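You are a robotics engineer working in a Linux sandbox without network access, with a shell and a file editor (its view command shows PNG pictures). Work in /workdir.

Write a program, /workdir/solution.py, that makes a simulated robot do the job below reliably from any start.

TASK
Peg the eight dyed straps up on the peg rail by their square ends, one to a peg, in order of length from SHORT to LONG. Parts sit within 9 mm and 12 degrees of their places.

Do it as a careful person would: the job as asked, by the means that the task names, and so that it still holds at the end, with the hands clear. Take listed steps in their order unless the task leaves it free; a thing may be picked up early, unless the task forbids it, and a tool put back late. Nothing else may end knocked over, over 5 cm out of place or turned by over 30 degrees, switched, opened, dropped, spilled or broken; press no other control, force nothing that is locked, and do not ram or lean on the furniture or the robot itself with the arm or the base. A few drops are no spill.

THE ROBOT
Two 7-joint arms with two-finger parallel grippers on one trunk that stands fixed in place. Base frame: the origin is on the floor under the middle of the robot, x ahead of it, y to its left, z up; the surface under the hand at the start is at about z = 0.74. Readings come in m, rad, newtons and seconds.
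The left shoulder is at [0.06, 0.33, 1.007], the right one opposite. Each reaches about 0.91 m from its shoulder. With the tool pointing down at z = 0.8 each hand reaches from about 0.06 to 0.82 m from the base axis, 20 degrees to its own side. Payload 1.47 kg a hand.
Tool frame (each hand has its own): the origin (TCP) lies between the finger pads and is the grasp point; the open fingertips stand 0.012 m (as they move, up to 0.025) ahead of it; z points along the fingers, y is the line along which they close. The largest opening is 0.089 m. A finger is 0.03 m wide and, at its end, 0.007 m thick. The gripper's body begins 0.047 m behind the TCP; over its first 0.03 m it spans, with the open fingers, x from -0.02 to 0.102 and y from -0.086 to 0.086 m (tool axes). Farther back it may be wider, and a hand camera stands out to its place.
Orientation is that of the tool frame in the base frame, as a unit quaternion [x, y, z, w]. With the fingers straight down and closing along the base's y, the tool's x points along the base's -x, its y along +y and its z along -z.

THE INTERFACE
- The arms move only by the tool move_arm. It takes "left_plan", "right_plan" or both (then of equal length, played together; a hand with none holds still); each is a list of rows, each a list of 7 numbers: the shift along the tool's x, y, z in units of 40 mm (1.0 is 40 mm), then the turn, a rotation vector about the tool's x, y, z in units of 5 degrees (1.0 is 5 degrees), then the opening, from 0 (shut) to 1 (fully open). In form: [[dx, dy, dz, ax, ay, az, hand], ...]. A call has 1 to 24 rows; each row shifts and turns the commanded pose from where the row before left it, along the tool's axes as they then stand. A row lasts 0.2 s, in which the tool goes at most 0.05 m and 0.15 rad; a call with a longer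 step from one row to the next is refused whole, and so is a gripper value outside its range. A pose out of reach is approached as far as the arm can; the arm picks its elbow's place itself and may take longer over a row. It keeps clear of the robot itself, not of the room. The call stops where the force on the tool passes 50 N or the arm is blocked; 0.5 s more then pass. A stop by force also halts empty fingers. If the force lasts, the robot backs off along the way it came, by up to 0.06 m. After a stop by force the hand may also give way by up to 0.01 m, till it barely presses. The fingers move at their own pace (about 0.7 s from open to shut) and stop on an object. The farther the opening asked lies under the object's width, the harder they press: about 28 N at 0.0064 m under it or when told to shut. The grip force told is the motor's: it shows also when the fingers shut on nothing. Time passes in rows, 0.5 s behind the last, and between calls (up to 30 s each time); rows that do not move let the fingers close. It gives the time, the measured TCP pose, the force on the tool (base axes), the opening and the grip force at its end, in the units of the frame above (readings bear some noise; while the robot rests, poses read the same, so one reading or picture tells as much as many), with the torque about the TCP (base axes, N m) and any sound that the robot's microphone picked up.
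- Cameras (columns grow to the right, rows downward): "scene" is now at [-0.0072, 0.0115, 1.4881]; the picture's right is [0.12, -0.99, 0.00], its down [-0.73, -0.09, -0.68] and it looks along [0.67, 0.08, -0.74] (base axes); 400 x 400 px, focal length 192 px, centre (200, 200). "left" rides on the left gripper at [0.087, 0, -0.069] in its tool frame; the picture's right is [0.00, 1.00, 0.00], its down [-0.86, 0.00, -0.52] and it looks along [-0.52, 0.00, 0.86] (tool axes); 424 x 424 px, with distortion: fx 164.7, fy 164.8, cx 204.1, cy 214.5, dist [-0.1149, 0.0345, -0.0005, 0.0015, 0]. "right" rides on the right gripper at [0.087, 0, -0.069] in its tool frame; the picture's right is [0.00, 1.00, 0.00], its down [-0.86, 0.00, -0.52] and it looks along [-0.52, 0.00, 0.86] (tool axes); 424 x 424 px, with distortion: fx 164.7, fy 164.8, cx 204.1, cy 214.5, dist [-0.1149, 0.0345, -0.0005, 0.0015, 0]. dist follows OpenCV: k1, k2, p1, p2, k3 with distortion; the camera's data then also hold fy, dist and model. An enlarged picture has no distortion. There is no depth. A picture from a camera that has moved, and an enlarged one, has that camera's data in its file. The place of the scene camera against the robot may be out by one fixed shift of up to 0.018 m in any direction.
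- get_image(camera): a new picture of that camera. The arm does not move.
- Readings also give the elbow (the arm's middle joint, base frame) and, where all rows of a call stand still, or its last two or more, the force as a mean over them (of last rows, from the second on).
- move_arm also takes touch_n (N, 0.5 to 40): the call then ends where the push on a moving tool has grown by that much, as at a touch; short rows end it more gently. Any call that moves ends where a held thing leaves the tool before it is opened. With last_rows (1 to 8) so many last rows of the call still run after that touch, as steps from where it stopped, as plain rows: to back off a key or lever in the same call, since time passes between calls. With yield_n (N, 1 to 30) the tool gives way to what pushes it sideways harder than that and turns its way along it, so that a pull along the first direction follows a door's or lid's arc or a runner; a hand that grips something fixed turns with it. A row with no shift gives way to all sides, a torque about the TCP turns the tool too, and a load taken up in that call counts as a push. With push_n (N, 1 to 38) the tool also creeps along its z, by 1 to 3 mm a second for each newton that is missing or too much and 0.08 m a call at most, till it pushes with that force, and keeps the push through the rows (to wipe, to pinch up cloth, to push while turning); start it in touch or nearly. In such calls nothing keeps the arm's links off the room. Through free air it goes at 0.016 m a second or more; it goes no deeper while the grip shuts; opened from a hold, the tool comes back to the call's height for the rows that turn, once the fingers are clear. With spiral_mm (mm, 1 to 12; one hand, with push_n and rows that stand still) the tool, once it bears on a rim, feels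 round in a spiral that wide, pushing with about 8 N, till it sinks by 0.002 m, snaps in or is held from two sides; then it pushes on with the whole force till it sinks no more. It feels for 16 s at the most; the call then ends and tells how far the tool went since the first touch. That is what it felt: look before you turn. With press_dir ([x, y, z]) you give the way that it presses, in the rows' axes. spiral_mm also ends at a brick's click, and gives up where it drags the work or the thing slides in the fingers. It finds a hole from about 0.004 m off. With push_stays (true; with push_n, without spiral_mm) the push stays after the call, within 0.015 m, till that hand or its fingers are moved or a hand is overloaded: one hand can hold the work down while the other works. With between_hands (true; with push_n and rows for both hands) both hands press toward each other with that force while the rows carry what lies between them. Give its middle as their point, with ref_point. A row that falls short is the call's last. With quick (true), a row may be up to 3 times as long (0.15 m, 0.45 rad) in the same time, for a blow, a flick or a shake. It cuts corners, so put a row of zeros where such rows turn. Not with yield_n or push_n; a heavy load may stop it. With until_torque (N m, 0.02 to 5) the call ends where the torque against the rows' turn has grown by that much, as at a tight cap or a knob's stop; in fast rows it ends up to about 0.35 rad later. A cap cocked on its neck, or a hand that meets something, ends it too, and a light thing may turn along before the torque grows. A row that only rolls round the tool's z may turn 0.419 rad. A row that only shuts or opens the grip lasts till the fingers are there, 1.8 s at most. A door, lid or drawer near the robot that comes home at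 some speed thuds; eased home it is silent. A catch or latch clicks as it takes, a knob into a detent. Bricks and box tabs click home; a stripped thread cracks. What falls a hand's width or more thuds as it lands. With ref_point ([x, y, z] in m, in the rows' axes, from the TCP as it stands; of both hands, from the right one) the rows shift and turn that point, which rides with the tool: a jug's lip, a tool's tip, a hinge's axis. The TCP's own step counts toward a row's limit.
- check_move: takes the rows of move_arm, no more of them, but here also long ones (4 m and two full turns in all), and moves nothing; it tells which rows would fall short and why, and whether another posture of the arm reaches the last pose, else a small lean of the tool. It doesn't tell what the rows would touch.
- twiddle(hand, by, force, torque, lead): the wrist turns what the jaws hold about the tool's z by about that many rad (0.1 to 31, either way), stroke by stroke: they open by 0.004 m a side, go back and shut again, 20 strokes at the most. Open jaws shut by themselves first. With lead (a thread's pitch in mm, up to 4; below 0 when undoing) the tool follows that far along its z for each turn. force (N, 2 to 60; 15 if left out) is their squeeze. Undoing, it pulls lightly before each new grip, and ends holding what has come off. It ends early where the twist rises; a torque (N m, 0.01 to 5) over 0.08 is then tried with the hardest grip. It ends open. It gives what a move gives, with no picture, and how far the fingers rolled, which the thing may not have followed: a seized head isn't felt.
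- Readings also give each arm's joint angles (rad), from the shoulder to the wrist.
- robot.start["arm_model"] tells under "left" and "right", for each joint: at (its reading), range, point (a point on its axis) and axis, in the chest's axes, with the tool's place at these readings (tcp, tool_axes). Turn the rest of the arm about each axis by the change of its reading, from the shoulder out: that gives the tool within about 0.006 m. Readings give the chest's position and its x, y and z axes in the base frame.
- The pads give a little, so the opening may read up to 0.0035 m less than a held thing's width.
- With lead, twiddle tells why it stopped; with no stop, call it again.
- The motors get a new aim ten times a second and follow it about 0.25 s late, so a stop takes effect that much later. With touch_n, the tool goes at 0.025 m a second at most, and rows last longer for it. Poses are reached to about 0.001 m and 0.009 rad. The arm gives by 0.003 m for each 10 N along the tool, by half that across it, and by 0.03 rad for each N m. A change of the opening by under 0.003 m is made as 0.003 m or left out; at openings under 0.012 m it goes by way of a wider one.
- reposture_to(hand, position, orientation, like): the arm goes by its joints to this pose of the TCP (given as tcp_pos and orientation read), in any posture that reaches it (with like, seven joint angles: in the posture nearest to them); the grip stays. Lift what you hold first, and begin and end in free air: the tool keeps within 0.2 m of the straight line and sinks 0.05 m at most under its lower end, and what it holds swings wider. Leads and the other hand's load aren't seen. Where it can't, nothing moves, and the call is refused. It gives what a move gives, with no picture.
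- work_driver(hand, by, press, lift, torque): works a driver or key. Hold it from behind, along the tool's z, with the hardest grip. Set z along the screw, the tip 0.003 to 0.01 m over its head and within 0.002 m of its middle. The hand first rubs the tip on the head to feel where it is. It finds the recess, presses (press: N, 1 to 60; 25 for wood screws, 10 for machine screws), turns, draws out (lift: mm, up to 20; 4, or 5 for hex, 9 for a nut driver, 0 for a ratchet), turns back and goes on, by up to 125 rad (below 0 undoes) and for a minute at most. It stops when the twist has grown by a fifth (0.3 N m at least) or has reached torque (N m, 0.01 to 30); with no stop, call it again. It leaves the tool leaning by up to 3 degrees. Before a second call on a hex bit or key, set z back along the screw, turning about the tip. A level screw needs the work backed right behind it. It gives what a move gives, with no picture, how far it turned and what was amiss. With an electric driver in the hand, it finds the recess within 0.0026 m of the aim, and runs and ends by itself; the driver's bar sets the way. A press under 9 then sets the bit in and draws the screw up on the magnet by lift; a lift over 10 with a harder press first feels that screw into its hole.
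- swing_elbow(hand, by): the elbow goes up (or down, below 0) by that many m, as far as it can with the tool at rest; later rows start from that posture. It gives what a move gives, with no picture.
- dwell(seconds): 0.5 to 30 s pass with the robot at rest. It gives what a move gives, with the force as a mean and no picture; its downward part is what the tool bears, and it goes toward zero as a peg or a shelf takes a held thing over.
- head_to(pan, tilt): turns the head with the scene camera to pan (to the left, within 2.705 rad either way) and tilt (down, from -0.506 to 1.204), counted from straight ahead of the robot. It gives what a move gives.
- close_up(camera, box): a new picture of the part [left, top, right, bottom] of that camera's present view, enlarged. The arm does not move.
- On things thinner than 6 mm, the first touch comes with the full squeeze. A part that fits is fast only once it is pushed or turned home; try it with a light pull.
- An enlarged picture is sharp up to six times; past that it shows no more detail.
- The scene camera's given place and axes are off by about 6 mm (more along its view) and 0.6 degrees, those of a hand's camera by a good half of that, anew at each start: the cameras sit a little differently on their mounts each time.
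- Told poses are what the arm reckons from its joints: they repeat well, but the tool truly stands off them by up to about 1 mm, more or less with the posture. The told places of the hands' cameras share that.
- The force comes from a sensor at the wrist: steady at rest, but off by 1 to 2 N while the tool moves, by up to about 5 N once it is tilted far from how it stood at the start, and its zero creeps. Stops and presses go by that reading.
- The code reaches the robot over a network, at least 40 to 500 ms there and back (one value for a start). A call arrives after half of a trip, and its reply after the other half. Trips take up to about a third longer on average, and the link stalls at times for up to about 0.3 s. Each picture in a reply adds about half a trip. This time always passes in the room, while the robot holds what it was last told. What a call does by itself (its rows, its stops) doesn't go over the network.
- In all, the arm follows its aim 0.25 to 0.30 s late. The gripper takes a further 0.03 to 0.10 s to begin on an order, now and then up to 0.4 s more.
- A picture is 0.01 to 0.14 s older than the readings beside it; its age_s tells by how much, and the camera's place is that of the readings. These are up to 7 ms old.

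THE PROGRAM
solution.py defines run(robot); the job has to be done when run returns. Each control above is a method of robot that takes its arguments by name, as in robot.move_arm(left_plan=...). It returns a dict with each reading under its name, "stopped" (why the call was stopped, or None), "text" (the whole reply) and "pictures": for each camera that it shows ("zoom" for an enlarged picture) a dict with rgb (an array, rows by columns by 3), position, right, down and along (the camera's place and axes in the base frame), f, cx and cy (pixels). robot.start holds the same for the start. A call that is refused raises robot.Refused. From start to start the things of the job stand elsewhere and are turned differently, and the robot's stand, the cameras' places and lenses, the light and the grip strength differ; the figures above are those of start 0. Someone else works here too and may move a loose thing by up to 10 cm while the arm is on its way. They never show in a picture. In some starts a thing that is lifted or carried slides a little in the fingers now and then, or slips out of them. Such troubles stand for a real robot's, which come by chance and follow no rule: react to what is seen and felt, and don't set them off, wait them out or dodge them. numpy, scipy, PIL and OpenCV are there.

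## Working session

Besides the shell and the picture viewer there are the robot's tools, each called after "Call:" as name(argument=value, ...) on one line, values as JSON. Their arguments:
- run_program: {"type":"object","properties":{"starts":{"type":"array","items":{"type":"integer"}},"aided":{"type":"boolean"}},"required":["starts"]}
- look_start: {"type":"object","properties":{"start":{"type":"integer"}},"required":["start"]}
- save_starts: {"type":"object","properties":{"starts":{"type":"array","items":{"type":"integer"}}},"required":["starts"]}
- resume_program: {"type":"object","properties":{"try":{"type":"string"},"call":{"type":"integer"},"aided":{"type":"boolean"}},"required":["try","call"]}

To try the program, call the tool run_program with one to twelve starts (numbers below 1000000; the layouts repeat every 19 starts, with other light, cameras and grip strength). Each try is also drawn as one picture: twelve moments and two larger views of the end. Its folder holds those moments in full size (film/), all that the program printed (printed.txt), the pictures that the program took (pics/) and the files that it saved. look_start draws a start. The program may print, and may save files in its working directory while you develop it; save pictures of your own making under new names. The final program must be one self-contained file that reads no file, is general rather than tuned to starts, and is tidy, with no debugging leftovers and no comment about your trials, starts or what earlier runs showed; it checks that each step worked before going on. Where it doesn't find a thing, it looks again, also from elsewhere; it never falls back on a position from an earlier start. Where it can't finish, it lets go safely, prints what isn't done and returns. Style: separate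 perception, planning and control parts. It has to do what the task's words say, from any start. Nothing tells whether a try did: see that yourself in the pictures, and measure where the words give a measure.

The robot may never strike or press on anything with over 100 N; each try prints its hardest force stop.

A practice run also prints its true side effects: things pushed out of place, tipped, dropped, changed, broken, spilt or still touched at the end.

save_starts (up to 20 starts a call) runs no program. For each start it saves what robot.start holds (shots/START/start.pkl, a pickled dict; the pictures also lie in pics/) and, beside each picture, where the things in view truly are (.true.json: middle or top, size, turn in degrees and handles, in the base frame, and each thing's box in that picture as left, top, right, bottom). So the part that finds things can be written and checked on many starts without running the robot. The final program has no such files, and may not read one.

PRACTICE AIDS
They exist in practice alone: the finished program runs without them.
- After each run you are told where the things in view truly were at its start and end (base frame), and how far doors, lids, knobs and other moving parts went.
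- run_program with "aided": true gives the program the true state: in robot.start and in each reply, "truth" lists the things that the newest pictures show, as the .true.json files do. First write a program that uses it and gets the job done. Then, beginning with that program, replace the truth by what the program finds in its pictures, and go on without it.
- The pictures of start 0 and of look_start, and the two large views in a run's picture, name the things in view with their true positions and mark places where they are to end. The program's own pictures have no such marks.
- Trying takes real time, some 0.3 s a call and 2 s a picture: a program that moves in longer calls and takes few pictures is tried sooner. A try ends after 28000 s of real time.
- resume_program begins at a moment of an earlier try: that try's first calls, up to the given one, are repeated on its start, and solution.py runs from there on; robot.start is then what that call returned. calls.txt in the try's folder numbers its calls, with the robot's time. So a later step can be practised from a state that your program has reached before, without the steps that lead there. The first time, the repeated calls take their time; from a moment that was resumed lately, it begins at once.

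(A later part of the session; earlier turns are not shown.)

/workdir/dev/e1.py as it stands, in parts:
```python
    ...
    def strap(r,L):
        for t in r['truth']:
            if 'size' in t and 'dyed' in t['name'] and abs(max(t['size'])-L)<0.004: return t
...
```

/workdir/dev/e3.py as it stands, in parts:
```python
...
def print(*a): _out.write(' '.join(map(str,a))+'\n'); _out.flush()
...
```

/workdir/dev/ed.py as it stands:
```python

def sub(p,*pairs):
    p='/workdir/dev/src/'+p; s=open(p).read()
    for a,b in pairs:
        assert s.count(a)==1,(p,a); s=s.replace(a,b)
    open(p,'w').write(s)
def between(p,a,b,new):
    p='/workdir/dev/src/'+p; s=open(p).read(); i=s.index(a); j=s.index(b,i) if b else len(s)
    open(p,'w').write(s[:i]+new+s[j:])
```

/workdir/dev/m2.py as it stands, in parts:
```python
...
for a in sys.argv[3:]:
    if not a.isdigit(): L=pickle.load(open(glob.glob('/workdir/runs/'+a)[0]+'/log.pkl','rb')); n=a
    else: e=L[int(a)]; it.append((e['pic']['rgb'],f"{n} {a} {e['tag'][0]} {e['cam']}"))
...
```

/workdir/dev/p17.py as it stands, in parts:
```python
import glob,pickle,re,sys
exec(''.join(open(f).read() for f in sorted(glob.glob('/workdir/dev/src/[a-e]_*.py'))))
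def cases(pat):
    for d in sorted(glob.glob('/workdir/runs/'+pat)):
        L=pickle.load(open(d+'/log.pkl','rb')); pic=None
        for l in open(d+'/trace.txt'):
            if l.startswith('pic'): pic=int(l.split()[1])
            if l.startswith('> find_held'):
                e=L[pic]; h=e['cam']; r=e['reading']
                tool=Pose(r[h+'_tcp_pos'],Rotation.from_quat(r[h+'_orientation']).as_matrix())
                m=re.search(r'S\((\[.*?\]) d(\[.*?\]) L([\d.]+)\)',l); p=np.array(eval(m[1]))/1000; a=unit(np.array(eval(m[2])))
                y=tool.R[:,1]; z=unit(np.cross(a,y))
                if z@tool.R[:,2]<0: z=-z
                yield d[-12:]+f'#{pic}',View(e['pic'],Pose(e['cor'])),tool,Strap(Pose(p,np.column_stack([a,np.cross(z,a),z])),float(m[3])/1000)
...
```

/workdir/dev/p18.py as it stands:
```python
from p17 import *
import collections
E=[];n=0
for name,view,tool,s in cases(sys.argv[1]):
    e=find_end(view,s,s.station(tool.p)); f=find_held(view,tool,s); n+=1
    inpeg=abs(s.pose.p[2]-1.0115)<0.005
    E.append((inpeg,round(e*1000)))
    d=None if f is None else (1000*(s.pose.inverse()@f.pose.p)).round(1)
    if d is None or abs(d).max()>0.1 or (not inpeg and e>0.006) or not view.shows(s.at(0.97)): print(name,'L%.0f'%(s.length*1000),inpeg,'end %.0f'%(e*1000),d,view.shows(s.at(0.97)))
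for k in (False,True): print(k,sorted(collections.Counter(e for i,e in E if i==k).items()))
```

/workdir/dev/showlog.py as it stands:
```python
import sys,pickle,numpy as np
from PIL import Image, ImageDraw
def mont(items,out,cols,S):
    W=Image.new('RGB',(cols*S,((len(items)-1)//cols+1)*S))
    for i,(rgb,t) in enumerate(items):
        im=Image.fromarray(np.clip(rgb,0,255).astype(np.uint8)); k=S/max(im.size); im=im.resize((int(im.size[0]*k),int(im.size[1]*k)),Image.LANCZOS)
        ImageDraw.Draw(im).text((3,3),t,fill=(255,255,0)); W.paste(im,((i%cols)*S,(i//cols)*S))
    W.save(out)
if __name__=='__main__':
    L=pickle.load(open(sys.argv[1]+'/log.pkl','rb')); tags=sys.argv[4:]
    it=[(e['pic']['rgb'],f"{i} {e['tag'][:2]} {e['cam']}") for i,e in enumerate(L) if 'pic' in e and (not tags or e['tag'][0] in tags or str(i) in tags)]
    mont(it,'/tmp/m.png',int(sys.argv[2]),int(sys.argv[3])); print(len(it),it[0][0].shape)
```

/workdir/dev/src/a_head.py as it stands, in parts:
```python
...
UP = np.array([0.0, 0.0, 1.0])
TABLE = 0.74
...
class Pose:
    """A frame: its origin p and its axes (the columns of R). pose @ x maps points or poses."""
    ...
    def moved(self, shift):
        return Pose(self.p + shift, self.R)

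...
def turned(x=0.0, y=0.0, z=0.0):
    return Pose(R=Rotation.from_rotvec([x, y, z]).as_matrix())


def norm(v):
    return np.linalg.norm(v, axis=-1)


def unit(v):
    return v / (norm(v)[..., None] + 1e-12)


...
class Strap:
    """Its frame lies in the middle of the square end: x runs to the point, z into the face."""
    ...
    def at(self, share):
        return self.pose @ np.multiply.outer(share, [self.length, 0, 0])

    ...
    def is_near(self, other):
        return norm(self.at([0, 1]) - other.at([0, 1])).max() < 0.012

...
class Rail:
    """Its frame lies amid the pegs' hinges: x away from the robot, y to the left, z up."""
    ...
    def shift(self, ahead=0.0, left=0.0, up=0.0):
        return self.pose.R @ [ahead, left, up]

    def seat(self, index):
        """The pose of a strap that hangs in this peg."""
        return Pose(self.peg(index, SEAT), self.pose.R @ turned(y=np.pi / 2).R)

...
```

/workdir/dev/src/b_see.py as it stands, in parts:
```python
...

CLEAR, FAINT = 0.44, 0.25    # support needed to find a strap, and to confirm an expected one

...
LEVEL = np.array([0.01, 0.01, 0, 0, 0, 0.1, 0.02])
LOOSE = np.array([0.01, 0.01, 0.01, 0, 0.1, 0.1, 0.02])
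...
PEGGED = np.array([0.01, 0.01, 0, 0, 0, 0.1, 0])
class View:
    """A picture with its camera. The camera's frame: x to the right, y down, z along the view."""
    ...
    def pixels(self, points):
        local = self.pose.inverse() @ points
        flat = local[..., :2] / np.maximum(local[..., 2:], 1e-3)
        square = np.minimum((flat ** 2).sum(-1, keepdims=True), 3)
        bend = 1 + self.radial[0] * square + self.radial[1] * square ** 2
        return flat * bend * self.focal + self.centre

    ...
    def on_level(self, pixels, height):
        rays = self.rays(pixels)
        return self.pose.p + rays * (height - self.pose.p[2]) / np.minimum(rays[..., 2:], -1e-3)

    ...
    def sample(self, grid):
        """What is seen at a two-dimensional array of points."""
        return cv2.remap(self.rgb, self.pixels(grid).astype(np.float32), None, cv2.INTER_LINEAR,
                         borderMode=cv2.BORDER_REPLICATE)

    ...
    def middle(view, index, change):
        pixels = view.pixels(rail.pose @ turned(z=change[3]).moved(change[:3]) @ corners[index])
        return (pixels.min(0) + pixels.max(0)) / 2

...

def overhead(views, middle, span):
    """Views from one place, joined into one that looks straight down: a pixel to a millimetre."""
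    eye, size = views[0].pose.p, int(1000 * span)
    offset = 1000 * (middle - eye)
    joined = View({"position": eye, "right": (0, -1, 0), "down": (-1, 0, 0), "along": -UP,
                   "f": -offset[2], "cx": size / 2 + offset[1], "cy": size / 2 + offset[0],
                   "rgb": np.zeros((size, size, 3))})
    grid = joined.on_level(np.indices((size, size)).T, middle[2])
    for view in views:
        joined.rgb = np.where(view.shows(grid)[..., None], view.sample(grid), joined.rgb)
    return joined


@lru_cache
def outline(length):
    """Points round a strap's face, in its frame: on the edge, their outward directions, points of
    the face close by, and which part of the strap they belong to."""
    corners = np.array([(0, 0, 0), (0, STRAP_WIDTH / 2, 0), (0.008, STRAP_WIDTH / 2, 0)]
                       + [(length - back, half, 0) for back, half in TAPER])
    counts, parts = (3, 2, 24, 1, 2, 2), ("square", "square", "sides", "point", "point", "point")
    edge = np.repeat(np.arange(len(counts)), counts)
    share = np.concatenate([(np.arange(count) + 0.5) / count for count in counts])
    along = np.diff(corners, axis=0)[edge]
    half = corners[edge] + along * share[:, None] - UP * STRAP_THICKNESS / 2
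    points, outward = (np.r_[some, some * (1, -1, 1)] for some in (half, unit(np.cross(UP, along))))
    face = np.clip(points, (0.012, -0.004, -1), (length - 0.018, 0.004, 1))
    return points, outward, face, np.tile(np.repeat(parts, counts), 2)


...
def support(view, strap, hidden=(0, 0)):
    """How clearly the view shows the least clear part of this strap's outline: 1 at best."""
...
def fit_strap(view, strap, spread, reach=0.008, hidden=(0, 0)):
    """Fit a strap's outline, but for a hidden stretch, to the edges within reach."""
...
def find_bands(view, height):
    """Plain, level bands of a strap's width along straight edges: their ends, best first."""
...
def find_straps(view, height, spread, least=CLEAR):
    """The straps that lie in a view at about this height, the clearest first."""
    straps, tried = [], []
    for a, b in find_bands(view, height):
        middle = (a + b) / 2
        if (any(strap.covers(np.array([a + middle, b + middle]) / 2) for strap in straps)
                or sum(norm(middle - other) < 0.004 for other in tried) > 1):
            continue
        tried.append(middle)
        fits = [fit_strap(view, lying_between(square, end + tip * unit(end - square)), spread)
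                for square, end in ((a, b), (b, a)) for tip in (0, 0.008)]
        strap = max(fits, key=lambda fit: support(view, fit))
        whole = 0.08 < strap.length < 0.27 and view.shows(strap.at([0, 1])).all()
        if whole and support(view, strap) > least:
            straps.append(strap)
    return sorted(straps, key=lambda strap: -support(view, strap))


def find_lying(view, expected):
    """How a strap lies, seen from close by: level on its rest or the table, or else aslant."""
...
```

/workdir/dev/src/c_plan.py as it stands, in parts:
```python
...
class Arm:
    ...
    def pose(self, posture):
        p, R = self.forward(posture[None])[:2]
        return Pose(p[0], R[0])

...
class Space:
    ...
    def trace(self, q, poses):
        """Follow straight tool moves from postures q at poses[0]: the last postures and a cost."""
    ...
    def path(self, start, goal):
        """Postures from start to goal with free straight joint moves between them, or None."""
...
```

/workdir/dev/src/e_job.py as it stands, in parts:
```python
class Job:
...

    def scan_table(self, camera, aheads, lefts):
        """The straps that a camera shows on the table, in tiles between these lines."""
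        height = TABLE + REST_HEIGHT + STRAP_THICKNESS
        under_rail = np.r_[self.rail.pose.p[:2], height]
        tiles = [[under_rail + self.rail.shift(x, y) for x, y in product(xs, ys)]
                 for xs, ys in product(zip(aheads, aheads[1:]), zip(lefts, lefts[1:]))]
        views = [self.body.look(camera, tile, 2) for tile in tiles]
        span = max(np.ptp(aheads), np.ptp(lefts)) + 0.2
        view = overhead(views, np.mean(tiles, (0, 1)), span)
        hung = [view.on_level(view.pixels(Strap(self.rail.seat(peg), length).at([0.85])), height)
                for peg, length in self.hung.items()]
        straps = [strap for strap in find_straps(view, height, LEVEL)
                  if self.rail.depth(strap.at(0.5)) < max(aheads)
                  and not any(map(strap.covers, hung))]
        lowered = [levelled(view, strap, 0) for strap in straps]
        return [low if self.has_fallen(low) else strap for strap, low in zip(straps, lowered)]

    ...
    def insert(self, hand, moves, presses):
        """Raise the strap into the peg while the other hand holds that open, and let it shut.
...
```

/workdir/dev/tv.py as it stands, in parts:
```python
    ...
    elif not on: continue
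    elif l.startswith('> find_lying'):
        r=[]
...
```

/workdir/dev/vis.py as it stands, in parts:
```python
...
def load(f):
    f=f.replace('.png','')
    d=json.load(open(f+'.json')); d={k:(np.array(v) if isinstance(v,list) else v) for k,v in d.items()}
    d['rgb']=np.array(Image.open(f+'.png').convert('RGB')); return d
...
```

View /tmp/m.png

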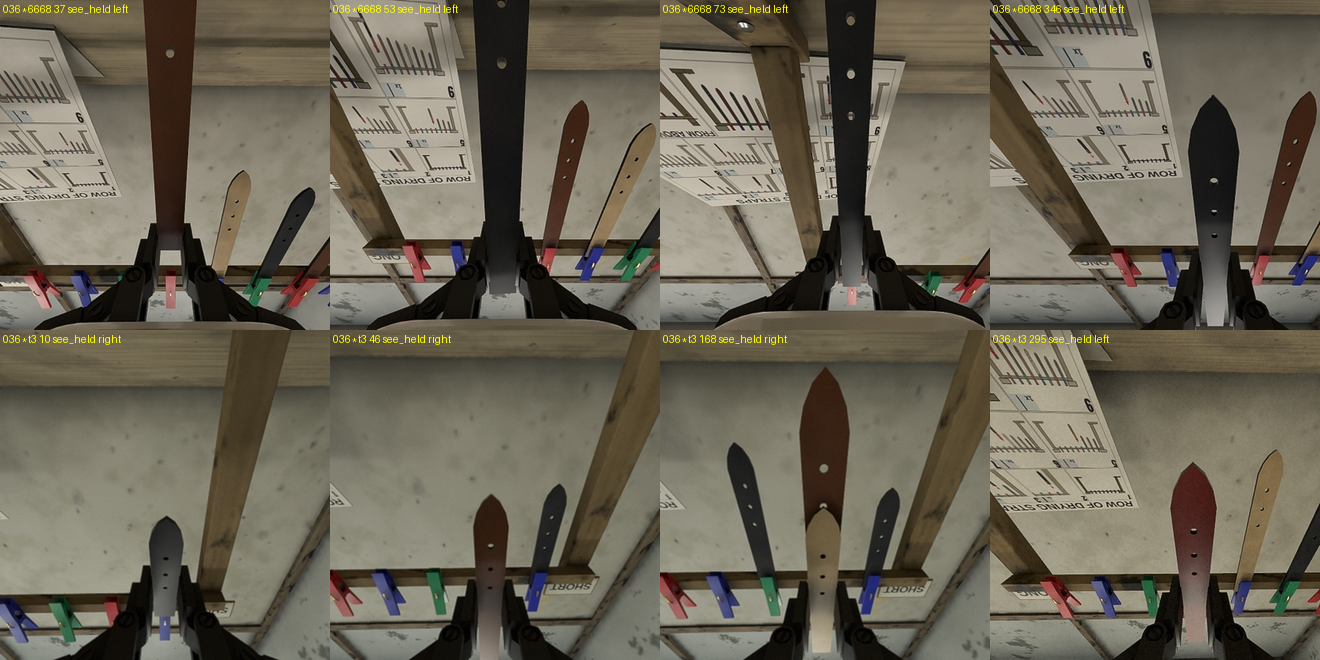

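```bash
cd /workdir; cat > /tmp/e.py <<'EOF'
import sys; sys.path.insert(0,'/workdir/dev')
from ed import *
sub('b_see.py',('("square", "square", "sides", "point", "point", "point")','("end", "corners", "sides", "sides", "point", "point")'),
('view.shows(strap.at([0, 1])).all()\n        if whole','view.shows(strap.at([-0.05, 1.05])).all()\n        if whole'))
between('b_see.py','def overhead(','@lru_cache','''class Overhead(View):
    """Views from one place, joined into one that looks straight down: a pixel to a millimetre."""

    def __init__(self, views, middle, span):
        eye, size = views[0].pose.p, int(1000 * span)
        offset = 1000 * (middle - eye)
        super().__init__({"position": eye, "right": (0, -1, 0), "down": (-1, 0, 0), "along": -UP,
                          "f": -offset[2], "cx": size / 2 + offset[1], "cy": size / 2 + offset[0],
                          "rgb": np.zeros((size, size, 3))})
        self.views = views
        grid = self.on_level(np.indices((size, size)).T, middle[2])
        for view in views:
            self.rgb = np.where(view.shows(grid)[..., None], view.sample(grid), self.rgb)

    def shows(self, points):
        return np.any([view.shows(points) for view in self.views], 0)


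''')
sub('e_job.py',('overhead(views','Overhead(views'))
EOF
python3 /tmp/e.py; cat > dev/rp.py <<'EOF'
import glob,pickle,re,sys
exec(''.join(open(f).read() for f in sorted(glob.glob('/workdir/dev/src/[a-e]_*.py'))))
from showlog import mont
def S(m):
    p=np.array(eval(m[0]))/1000; a=unit(np.array(eval(m[1]))); y=unit(np.cross(a,UP))
    return Strap(Pose(p,np.column_stack([a,y,np.cross(a,y)])),float(m[2])/1000)
RX=r'S\((\[.*?\]) d(\[.*?\]) L([\d.]+)\)'
def events(pats):
    for d in sorted(sum([glob.glob('/workdir/runs/'+p) for p in pats],[])):
        L=pickle.load(open(d+'/log.pkl','rb')); pics=[]; name=d.split('/')[-1].replace('start',''); k=0
        V=lambda i: View(L[i]['pic'],Pose(L[i]['cor']))
        for l in open(d+'/trace.txt'):
            if l.startswith('pic'):
                pic=int(l.split()[1]); pics=pics+[pic] if 'scan_table' in l else []
            elif l.startswith('===== survey'): k=0
            elif l.startswith('> fit_rail') and '-> Rail' in l:
                m=re.search(r'-> Rail\((\[.*\]) (.*)\)',l); rail=Rail(turned(z=np.radians(float(m[2]))).moved(eval(m[1])))
            elif l.startswith('> scan_table'):
                ah,span={2:(-0.11,0.8),6:(-0.1,1.3),4:(-0.095,0.86)}[len(pics)]
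                yield 'scan',f'{name}#{pics[0]}',(lambda pics=pics,ah=ah,span=span:Overhead([V(i) for i in pics],np.r_[rail.pose.p[:2],0.761]+rail.shift(ah),span)),k; pics=[]; k+=1
            elif l.startswith('> find_lying'):
                m=re.findall(RX,l); yield 'lying',f'{name}#{pic}',V(pic),[S(x) for x in m]
            elif l.startswith('> hangs'):
                m=re.findall(RX,l)[0]; yield 'hangs',f'{name}#{pic}',V(pic),(Strap(Pose(np.array(eval(m[0]))/1000,rail.seat(0).R),float(m[2])/1000),'True' in l)
def fs(s): return 'None' if s is None else '(%.0f,%.0f,%.0f th%.0f s%.2f L%.0f)'%(*s.at(.5)*1000,np.degrees(np.arctan2(-s.pose.R[1,0],-s.pose.R[0,0])),s.pose.R[2,0],s.length*1000)
def draw(v,straps,c=(255,255,0),im=None):
    im=np.clip(v.rgb*1.2,0,255).astype(np.uint8).copy() if im is None else im
    for s in straps:
        if s is not None:
            for p in v.pixels(s.pose@outline(s.length)[0]): cv2.circle(im,tuple(int(x) for x in np.round(p)),1,c,-1)
    return im
EOF
cat > dev/p19.py <<'EOF'
from rp import *
T=[];F=[]
for kind,name,v,k in events(sys.argv[1:]):
    if kind=='scan' and int(name.split('#')[1])<10:
        v=v(); st=find_straps(v,0.761,LEVEL,0.1)
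        print(name,k,' '.join('%.0f:%.2f%s'%(s.length*1000,support(v,s),'R' if s.pose.R[0,0]>-0.8 else '') for s in st),flush=True)
EOF
cd dev; (python3 p19.py '029*' > /tmp/a.txt &  python3 p19.py '035*' > /tmp/b.txt; wait); cat /tmp/a.txt /tmp/b.txt
```

```text
029_190#6 0 200:0.73 216:0.72 187:0.70 126:0.69 156:0.67 171:0.66 110:0.63 141:0.57
029_1907#6 0 200:0.78 216:0.75 110:0.72 155:0.72 125:0.70 170:0.70 141:0.69 186:0.67 188:0.17R
029_2859#6 0 110:0.80 199:0.79 186:0.76 154:0.76 140:0.76 215:0.75 169:0.69 124:0.65 151:0.13R 101:0.11R
029_3810#6 0 199:0.76 215:0.70 110:0.68 186:0.68 155:0.67 124:0.65 169:0.64 141:0.62
029_4762#6 0 187:0.75 199:0.73 110:0.70 216:0.70 155:0.68 141:0.68 169:0.68 125:0.64
029_5714#6 0 200:0.79 216:0.77 155:0.76 170:0.72 110:0.72 186:0.71 125:0.68 141:0.64
029_6668#6 0 199:0.79 185:0.78 155:0.76 140:0.73 110:0.73 215:0.71 169:0.69 124:0.68 101:0.11R
029_7611#6 0 199:0.80 110:0.77 155:0.75 215:0.70 125:0.69 170:0.68 186:0.63 140:0.57 200:0.11R
029_8565#6 0 156:0.77 200:0.77 217:0.77 188:0.72 111:0.70 125:0.69 170:0.68 142:0.66 122:0.39R 114:0.11R
029_9517#6 0 200:0.77 155:0.75 216:0.73 110:0.72 185:0.69 140:0.68 169:0.67 125:0.64
035_133250#6 0 215:0.67 155:0.66 199:0.65 109:0.64 186:0.64 124:0.62 170:0.58 141:0.49
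035_19000#6 0 199:0.75 155:0.72 215:0.69 169:0.68 125:0.66 111:0.66 185:0.57 142:0.49 251:0.24R 162:0.17R
035_19025#6 0 199:0.75 155:0.73 186:0.71 141:0.70 216:0.68 170:0.63 111:0.62 125:0.61
035_19047#9 0 199:0.80 155:0.69 215:0.67 170:0.66 185:0.66 125:0.64 110:0.60 140:0.60
035_19060#6 0 200:0.78 110:0.70 217:0.70 170:0.69 155:0.69 187:0.68 125:0.68 142:0.61 257:0.18R 87:0.13R 80:0.11R
035_266251#6 0 186:0.73 201:0.71 217:0.71 156:0.68 110:0.66 125:0.65 171:0.64 140:0.62
035_399258#6 0 201:0.73 188:0.72 156:0.70 217:0.70 112:0.69 170:0.65 143:0.63 125:0.59
035_532261#6 0 155:0.76 200:0.74 125:0.70 216:0.69 186:0.68 170:0.67 110:0.66 141:0.65 94:0.14R
035_665262#6 0 200:0.81 187:0.76 155:0.75 217:0.74 170:0.68 142:0.67 125:0.66 110:0.65
035_6668#6 0 199:0.80 185:0.79 154:0.78 110:0.75 140:0.74 215:0.74 169:0.69 124:0.65 195:0.16R 176:0.14R
035_798265#6 0 200:0.79 155:0.78 185:0.76 141:0.74 216:0.74 110:0.70 170:0.68 125:0.62
035_931264#6 0 199:0.82 110:0.77 154:0.75 215:0.74 169:0.70 184:0.69 139:0.69 124:0.67 140:0.16R
```

```bash
cd /workdir/dev; sed -i 's/^CLEAR, FAINT = 0.44, 0.25 /CLEAR, FAINT = 0.38, 0.25 /' src/b_see.py; cat > p20.py <<'EOF'
from rp import *
A=[];H=[]
for kind,name,v,x in events(sys.argv[1:]):
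    if kind=='lying':
        r=find_lying(v,x[0]); old=x[1] if len(x)>1 else None
        if r: A.append((round(float(support(v,r)),2),name))
        if (r is None)!=(old is None) or (r and norm(r.at([0,1])-old.at([0,1])).max()>0.004): print('DIFF',name,fs(x[0]),fs(old),fs(r))
    if kind=='hangs':
        e=x[0]; sp=PEGGED*np.r_[v.shows(e.at(1.06)),np.ones(6)]; s=fit_strap(v,e,sp,0.01,(-1,0.035))
        H.append((x[1],round(float(support(v,s,(-1,0.035))),2),name))
print(sorted(A)[:8]); print(sorted(h for h in H if h[0])[:8]); print(sorted(h for h in H if not h[0])[-5:])
EOF
(python3 p20.py '029*' '035*' > /tmp/a.txt 2>&1 & python3 p18.py '03[456]*' > /tmp/b.txt 2>&1; wait); cat /tmp/a.txt; cut -c1-100 /tmp/b.txt
```

```text
[(0.42, '035_6668#13'), (0.43, '035_133250#28'), (0.44, '029_3810#26'), (0.44, '029_6668#40'), (0.46, '035_19047#26'), (0.46, '035_19060#18'), (0.47, '035_6668#23'), (0.47, '035_798265#49')]
[(True, 0.44, '029_3810#31'), (True, 0.5, '035_266251#48'), (True, 0.52, '035_19025#48'), (True, 0.54, '035_798265#46'), (True, 0.55, '029_3810#56'), (True, 0.56, '035_798265#25'), (True, 0.57, '035_798265#74'), (True, 0.58, '035_798265#33')]
[(False, 0.1, '035_798265#33'), (False, 0.11, '035_399258#16'), (False, 0.11, '035_798265#46'), (False, 0.14, '035_665262#29'), (False, 0.43, '035_532261#59')]
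34_start6668#9 L110 False end 3 [ 3.  0. -0.] True
34_start6668#43 L155 False end 82 [82.3  0.   0. ] True
34_start6668#72 L170 False end 0 [ 3.4  0.  -0. ] True
34_start6668#78 L184 False end 0 None True
_start532261#9 L110 False end 0 [3.8 0.  0. ] True
_start665262#54 L213 False end 0 [3.7 0.  0. ] True
35_start6668#19 L140 False end 0 [3.1 0.  0. ] True
_start798265#20 L141 False end 5 [ 3.1  0.  -0. ] True
/036_start11#9 L111 False end 27 [ 4.9 -0.2 13.1] True
/036_start11#10 L111 False end 0 [10.3  0.   0. ] True
/036_start11#21 L125 False end 0 None True
/036_start11#22 L125 False end 0 [28.4 -0.1  9.4] True
/036_start11#58 L162 False end 56 [0. 0. 0.] True
/036_start11#59 L162 False end 56 [0. 0. 0.] True
/036_start11#60 L162 False end 51 [  1.2   0.4 -13.6] True
/036_start11#93 L172 False end 0 None True
/036_start11#116 L185 False end 61 [60.8  0.   0. ] True
s/036_start3#9 L108 False end 20 [10.4  0.3 -8.3] True
s/036_start3#10 L108 False end 21 [0. 0. 0.] True
s/036_start3#12 L108 False end 21 [0. 0. 0.] True
s/036_start3#22 L123 False end 0 None True
s/036_start3#23 L123 False end 0 [ 29.6  -0.4 -14.2] True
s/036_start3#46 L125 False end 0 [  2.7   0.1 -19.1] True
s/036_start3#168 L121 False end 0 [ 1.3  0.3 -8.9] True
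s/036_start3#295 L170 False end 0 [-4.5  0.   0. ] True
s/036_start3#297 L170 False end 0 [  0.7  -0.2 -13.1] True
36_start6668#9 L110 False end 15 [12.8  0.  -0. ] True
36_start6668#14 L125 False end 30 [29.9  0.   0. ] True
36_start6668#25 L155 False end 79 [79.  0.  0.] True
36_start6668#26 L155 False end 0 [0. 0. 0.] False
36_start6668#37 L169 False end 74 [74.3  0.   0. ] True
36_start6668#38 L169 False end 60 [59.8 -0.  -0. ] True
36_start6668#51 L184 False end 0 [3.5 0.  0. ] True
36_start6668#53 L184 False end 12 None True
36_start6668#73 L213 False end 30 [29.7  0.   0. ] True
36_start6668#74 L213 False end 0 None True
36_start6668#93 L198 False end 74 [74.2  0.   0. ] True
36_start6668#94 L198 False end 0 [0. 0. 0.] False
36_start6668#346 L179 False end 0 [  1.9   0.2 -16.4] True
False [(0, 268), (1, 33), (2, 10), (3, 7), (4, 3), (5, 3), (12, 1), (15, 1), (20, 1), (21, 2), (27, 
True [(0, 1), (4, 2), (5, 2), (7, 1), (8, 2), (9, 3), (10, 4), (11, 4), (12, 21), (13, 21), (14, 17)
```

```bash
cd /workdir/dev; cat > p21.py <<'EOF'
from rp import *
out=[];last={}
for kind,name,v,k in events(sys.argv[2:]):
    if kind=='scan' and int(name.split('#')[1])>=10:
        v=v(); small=cv2.resize(v.rgb,(100,100),interpolation=cv2.INTER_AREA); key=(name.split('#')[0],k)
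        if key in last and (abs(last[key]-small).max(2)>14).sum()<6: continue
        last[key]=small
        st=find_straps(v,0.761,LEVEL,0.3)
        out.append((name,k,[(s.pose.p,s.pose.R,s.length,support(v,s)) for s in st],draw(v,st)))
pickle.dump(out,open(sys.argv[1],'wb')); print(len(out))
EOF
time (python3 p21.py /tmp/s1.pkl '036*t11' '036*6668' '034*2859' & python3 p21.py /tmp/s2.pkl '036*t3' '034*6668' '035*'; wait)
python3 - <<'EOF'
import pickle,numpy as np
for f in('/tmp/s1.pkl','/tmp/s2.pkl'):
  for name,k,st,im in pickle.load(open(f,'rb')):
    odd=[s for s in st if s[3]<0.45]
    if odd: print(name,k,' '.join('(%.0f,%.0f)%.0f:%.2f%s'%(*(1000*(p+R[:,0]*L/2))[:2],L*1000,q,'R' if R[0,0]>0 else '') for p,R,L,q in odd),end='; ')
EOF
```

```text
Still running in the background as job /tmp/bash_jobs.1000/26a803eec2a7 (pid 7434).
```

```bash
cat /tmp/bash_jobs.1000/26a803eec2a7/stdout; ps aux | grep p21 | head -3
```

```text
agent     7665  0.0  0.0   4320  2640 ?        S    13:14   0:00 grep p21
```

```bash
kill -- -$(cat /tmp/bash_jobs.1000/26a803eec2a7/pid); cd /workdir/dev; cat > /tmp/pr.py <<'EOF'
import sys; sys.path.insert(0,'.')
from rp import *
import time,cProfile,pstats
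n=0
for kind,name,v,k in events(['036*t11']):
    if kind=='scan' and 40<=int(name.split('#')[1])<56:
        t=time.time(); v=v(); t1=time.time(); b=find_bands(v,0.761); t2=time.time(); st=find_straps(v,0.761,LEVEL,0.2)
        print(name,k,len(b),'%.1f %.1f %.1f'%(t1-t,t2-t1,time.time()-t2),[fs(s)+'%.2f'%support(v,s) for s in st])
EOF
OMP_NUM_THREADS=1 python3 /tmp/pr.py
```

```text
036_11#40 0 36 0.5 0.5 2.6 ['(685,122,760 th120 s0.00 L156)0.73', '(592,31,760 th-7 s0.00 L215)0.72', '(579,-73,760 th-7 s0.00 L186)0.72', '(618,238,760 th-7 s0.00 L170)0.66', '(591,135,760 th174 s0.00 L158)0.32']
036_11#42 1 139 3.1 1.4 34.7 ['(580,-73,760 th-7 s0.00 L185)0.70', '(685,122,760 th120 s0.00 L156)0.68', '(592,31,760 th-7 s0.00 L215)0.68', '(618,238,760 th-7 s0.00 L169)0.57', '(429,311,760 th-90 s0.00 L208)0.33', '(587,135,760 th-5 s0.00 L162)0.33', '(365,-315,760 th-180 s0.00 L115)0.24', '(1090,-557,760 th159 s0.00 L97)0.23']
036_11#48 2 62 0.8 0.4 14.1 ['(685,123,760 th121 s0.00 L156)0.64', '(619,239,760 th-6 s0.00 L171)0.57', '(629,-75,760 th173 s0.00 L98)0.25', '(953,-201,760 th150 s0.00 L94)0.22']
036_11#52 3 44 0.8 0.4 8.6 ['(683,122,760 th121 s0.00 L157)0.73']
```

```bash
cd /workdir/dev; cat > p22.py <<'EOF'
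from rp import *
out=[]; prev=None; seen=[]
for kind,name,v,x in events(sys.argv[2:]):
    if kind!='lying': continue
    second=prev is not None and prev==int(name.split('#')[1])-1
    prev=int(name.split('#')[1]) if len(x)==1 and not second else None
    if not second or any(x[0].is_near(o) for o in seen): continue
    seen.append(x[0])
    r=find_lying(v,x[0])
    if r is None:
        c=[fit_strap(v, fit_strap(v, x[0], LEVEL, 0.01), LOOSE, 0.004)]+find_straps(v,TABLE+0.009,LOOSE,0.15)
        c=sorted([s for s in c if norm(s.at(.5)-x[0].at(.5))<0.09],key=lambda s:-support(v,s))[:1]
        print(name,fs(x[0]),[fs(s)+'%.2f'%support(v,s) for s in c],flush=True)
        out.append((draw(v,c,(255,255,0),draw(v,x[:1],(0,255,0))),name))
pickle.dump(out,open(sys.argv[1],'wb')); print(len(seen),len(out))
EOF
export OMP_NUM_THREADS=1; time (python3 p22.py /tmp/s1.pkl '036*t11' '036*6668' '034*' > /tmp/a.txt & python3 p22.py /tmp/s2.pkl '036*t3' '033*' '035*' > /tmp/b.txt; wait); cat /tmp/a.txt /tmp/b.txt; python3 -c "
import pickle
from showlog import mont
mont(pickle.load(open('/tmp/s1.pkl','rb'))+pickle.load(open('/tmp/s2.pkl','rb')),'/tmp/m.png',6,260)"
```

```text
034_2859#27 (668,374,742 th117 s0.00 L110) ['(669,368,743 th107 s0.13 L117)0.46']
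034_2859#90 (689,51,742 th53 s0.00 L169) ['(687,49,742 th54 s-0.04 L156)0.53']
034_6668#77 (332,-176,760 th-175 s0.00 L186) ['(323,-175,760 th-175 s0.02 L185)0.27']
036_11#91 (617,27,760 th174 s0.00 L173) ['(590,29,759 th-7 s-0.00 L217)0.69']
036_11#126 (586,30,760 th-9 s0.00 L199) ['(580,30,759 th-9 s0.00 L217)0.71']
036_6668#131 (400,-82,760 th176 s0.00 L185) ['(366,-77,755 th-3 s0.10 L216)0.78']
036_6668#207 (376,-80,760 th-4 s0.00 L185) ['(362,-77,755 th-3 s0.12 L202)-0.03']
036_6668#303 (330,-70,741 th-102 s-0.12 L186) ['(368,-84,749 th-2 s0.10 L223)0.60']
036_6668#324 (342,-78,755 th-3 s0.11 L179) ['(370,-79,753 th-3 s0.11 L217)0.52']
036_6668#366 (332,-73,747 th70 s0.01 L179) ['(332,-55,743 th69 s0.11 L190)-0.09']
036_6668#385 (457,-78,760 th-2 s0.00 L199) ['(460,-73,741 th-2 s-0.00 L214)0.70']
17 11
033_2859#21 (659,374,742 th118 s0.00 L110) ['(677,350,728 th-72 s-0.12 L139)0.31']
033_2859#41 (668,374,742 th114 s0.00 L110) ['(670,369,743 th104 s0.13 L118)0.48']
036_3#65 (589,89,760 th2 s0.00 L126) ['(627,91,757 th2 s0.03 L206)0.66']
036_3#126 (705,28,760 th-1 s0.00 L126) ['(706,25,754 th-1 s0.18 L155)0.75']
036_3#187 (644,144,760 th1 s0.00 L156) ['(624,101,758 th2 s0.01 L200)0.64']
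036_3#294 (604,100,760 th2 s0.00 L166) ['(624,101,758 th2 s0.03 L206)0.62']
036_3#354 (735,-102,748 th-30 s0.06 L171) ['(744,-105,746 th-29 s0.10 L192)0.26']
036_3#469 (654,-195,760 th9 s0.00 L187) ['(679,-201,741 th9 s-0.02 L209)0.48']
036_3#700 (621,195,760 th3 s0.00 L171) ['(623,196,757 th3 s0.01 L189)0.58']
17 9
real	2m32.991s
user	4m35.182s
sys	0m2.425s
```

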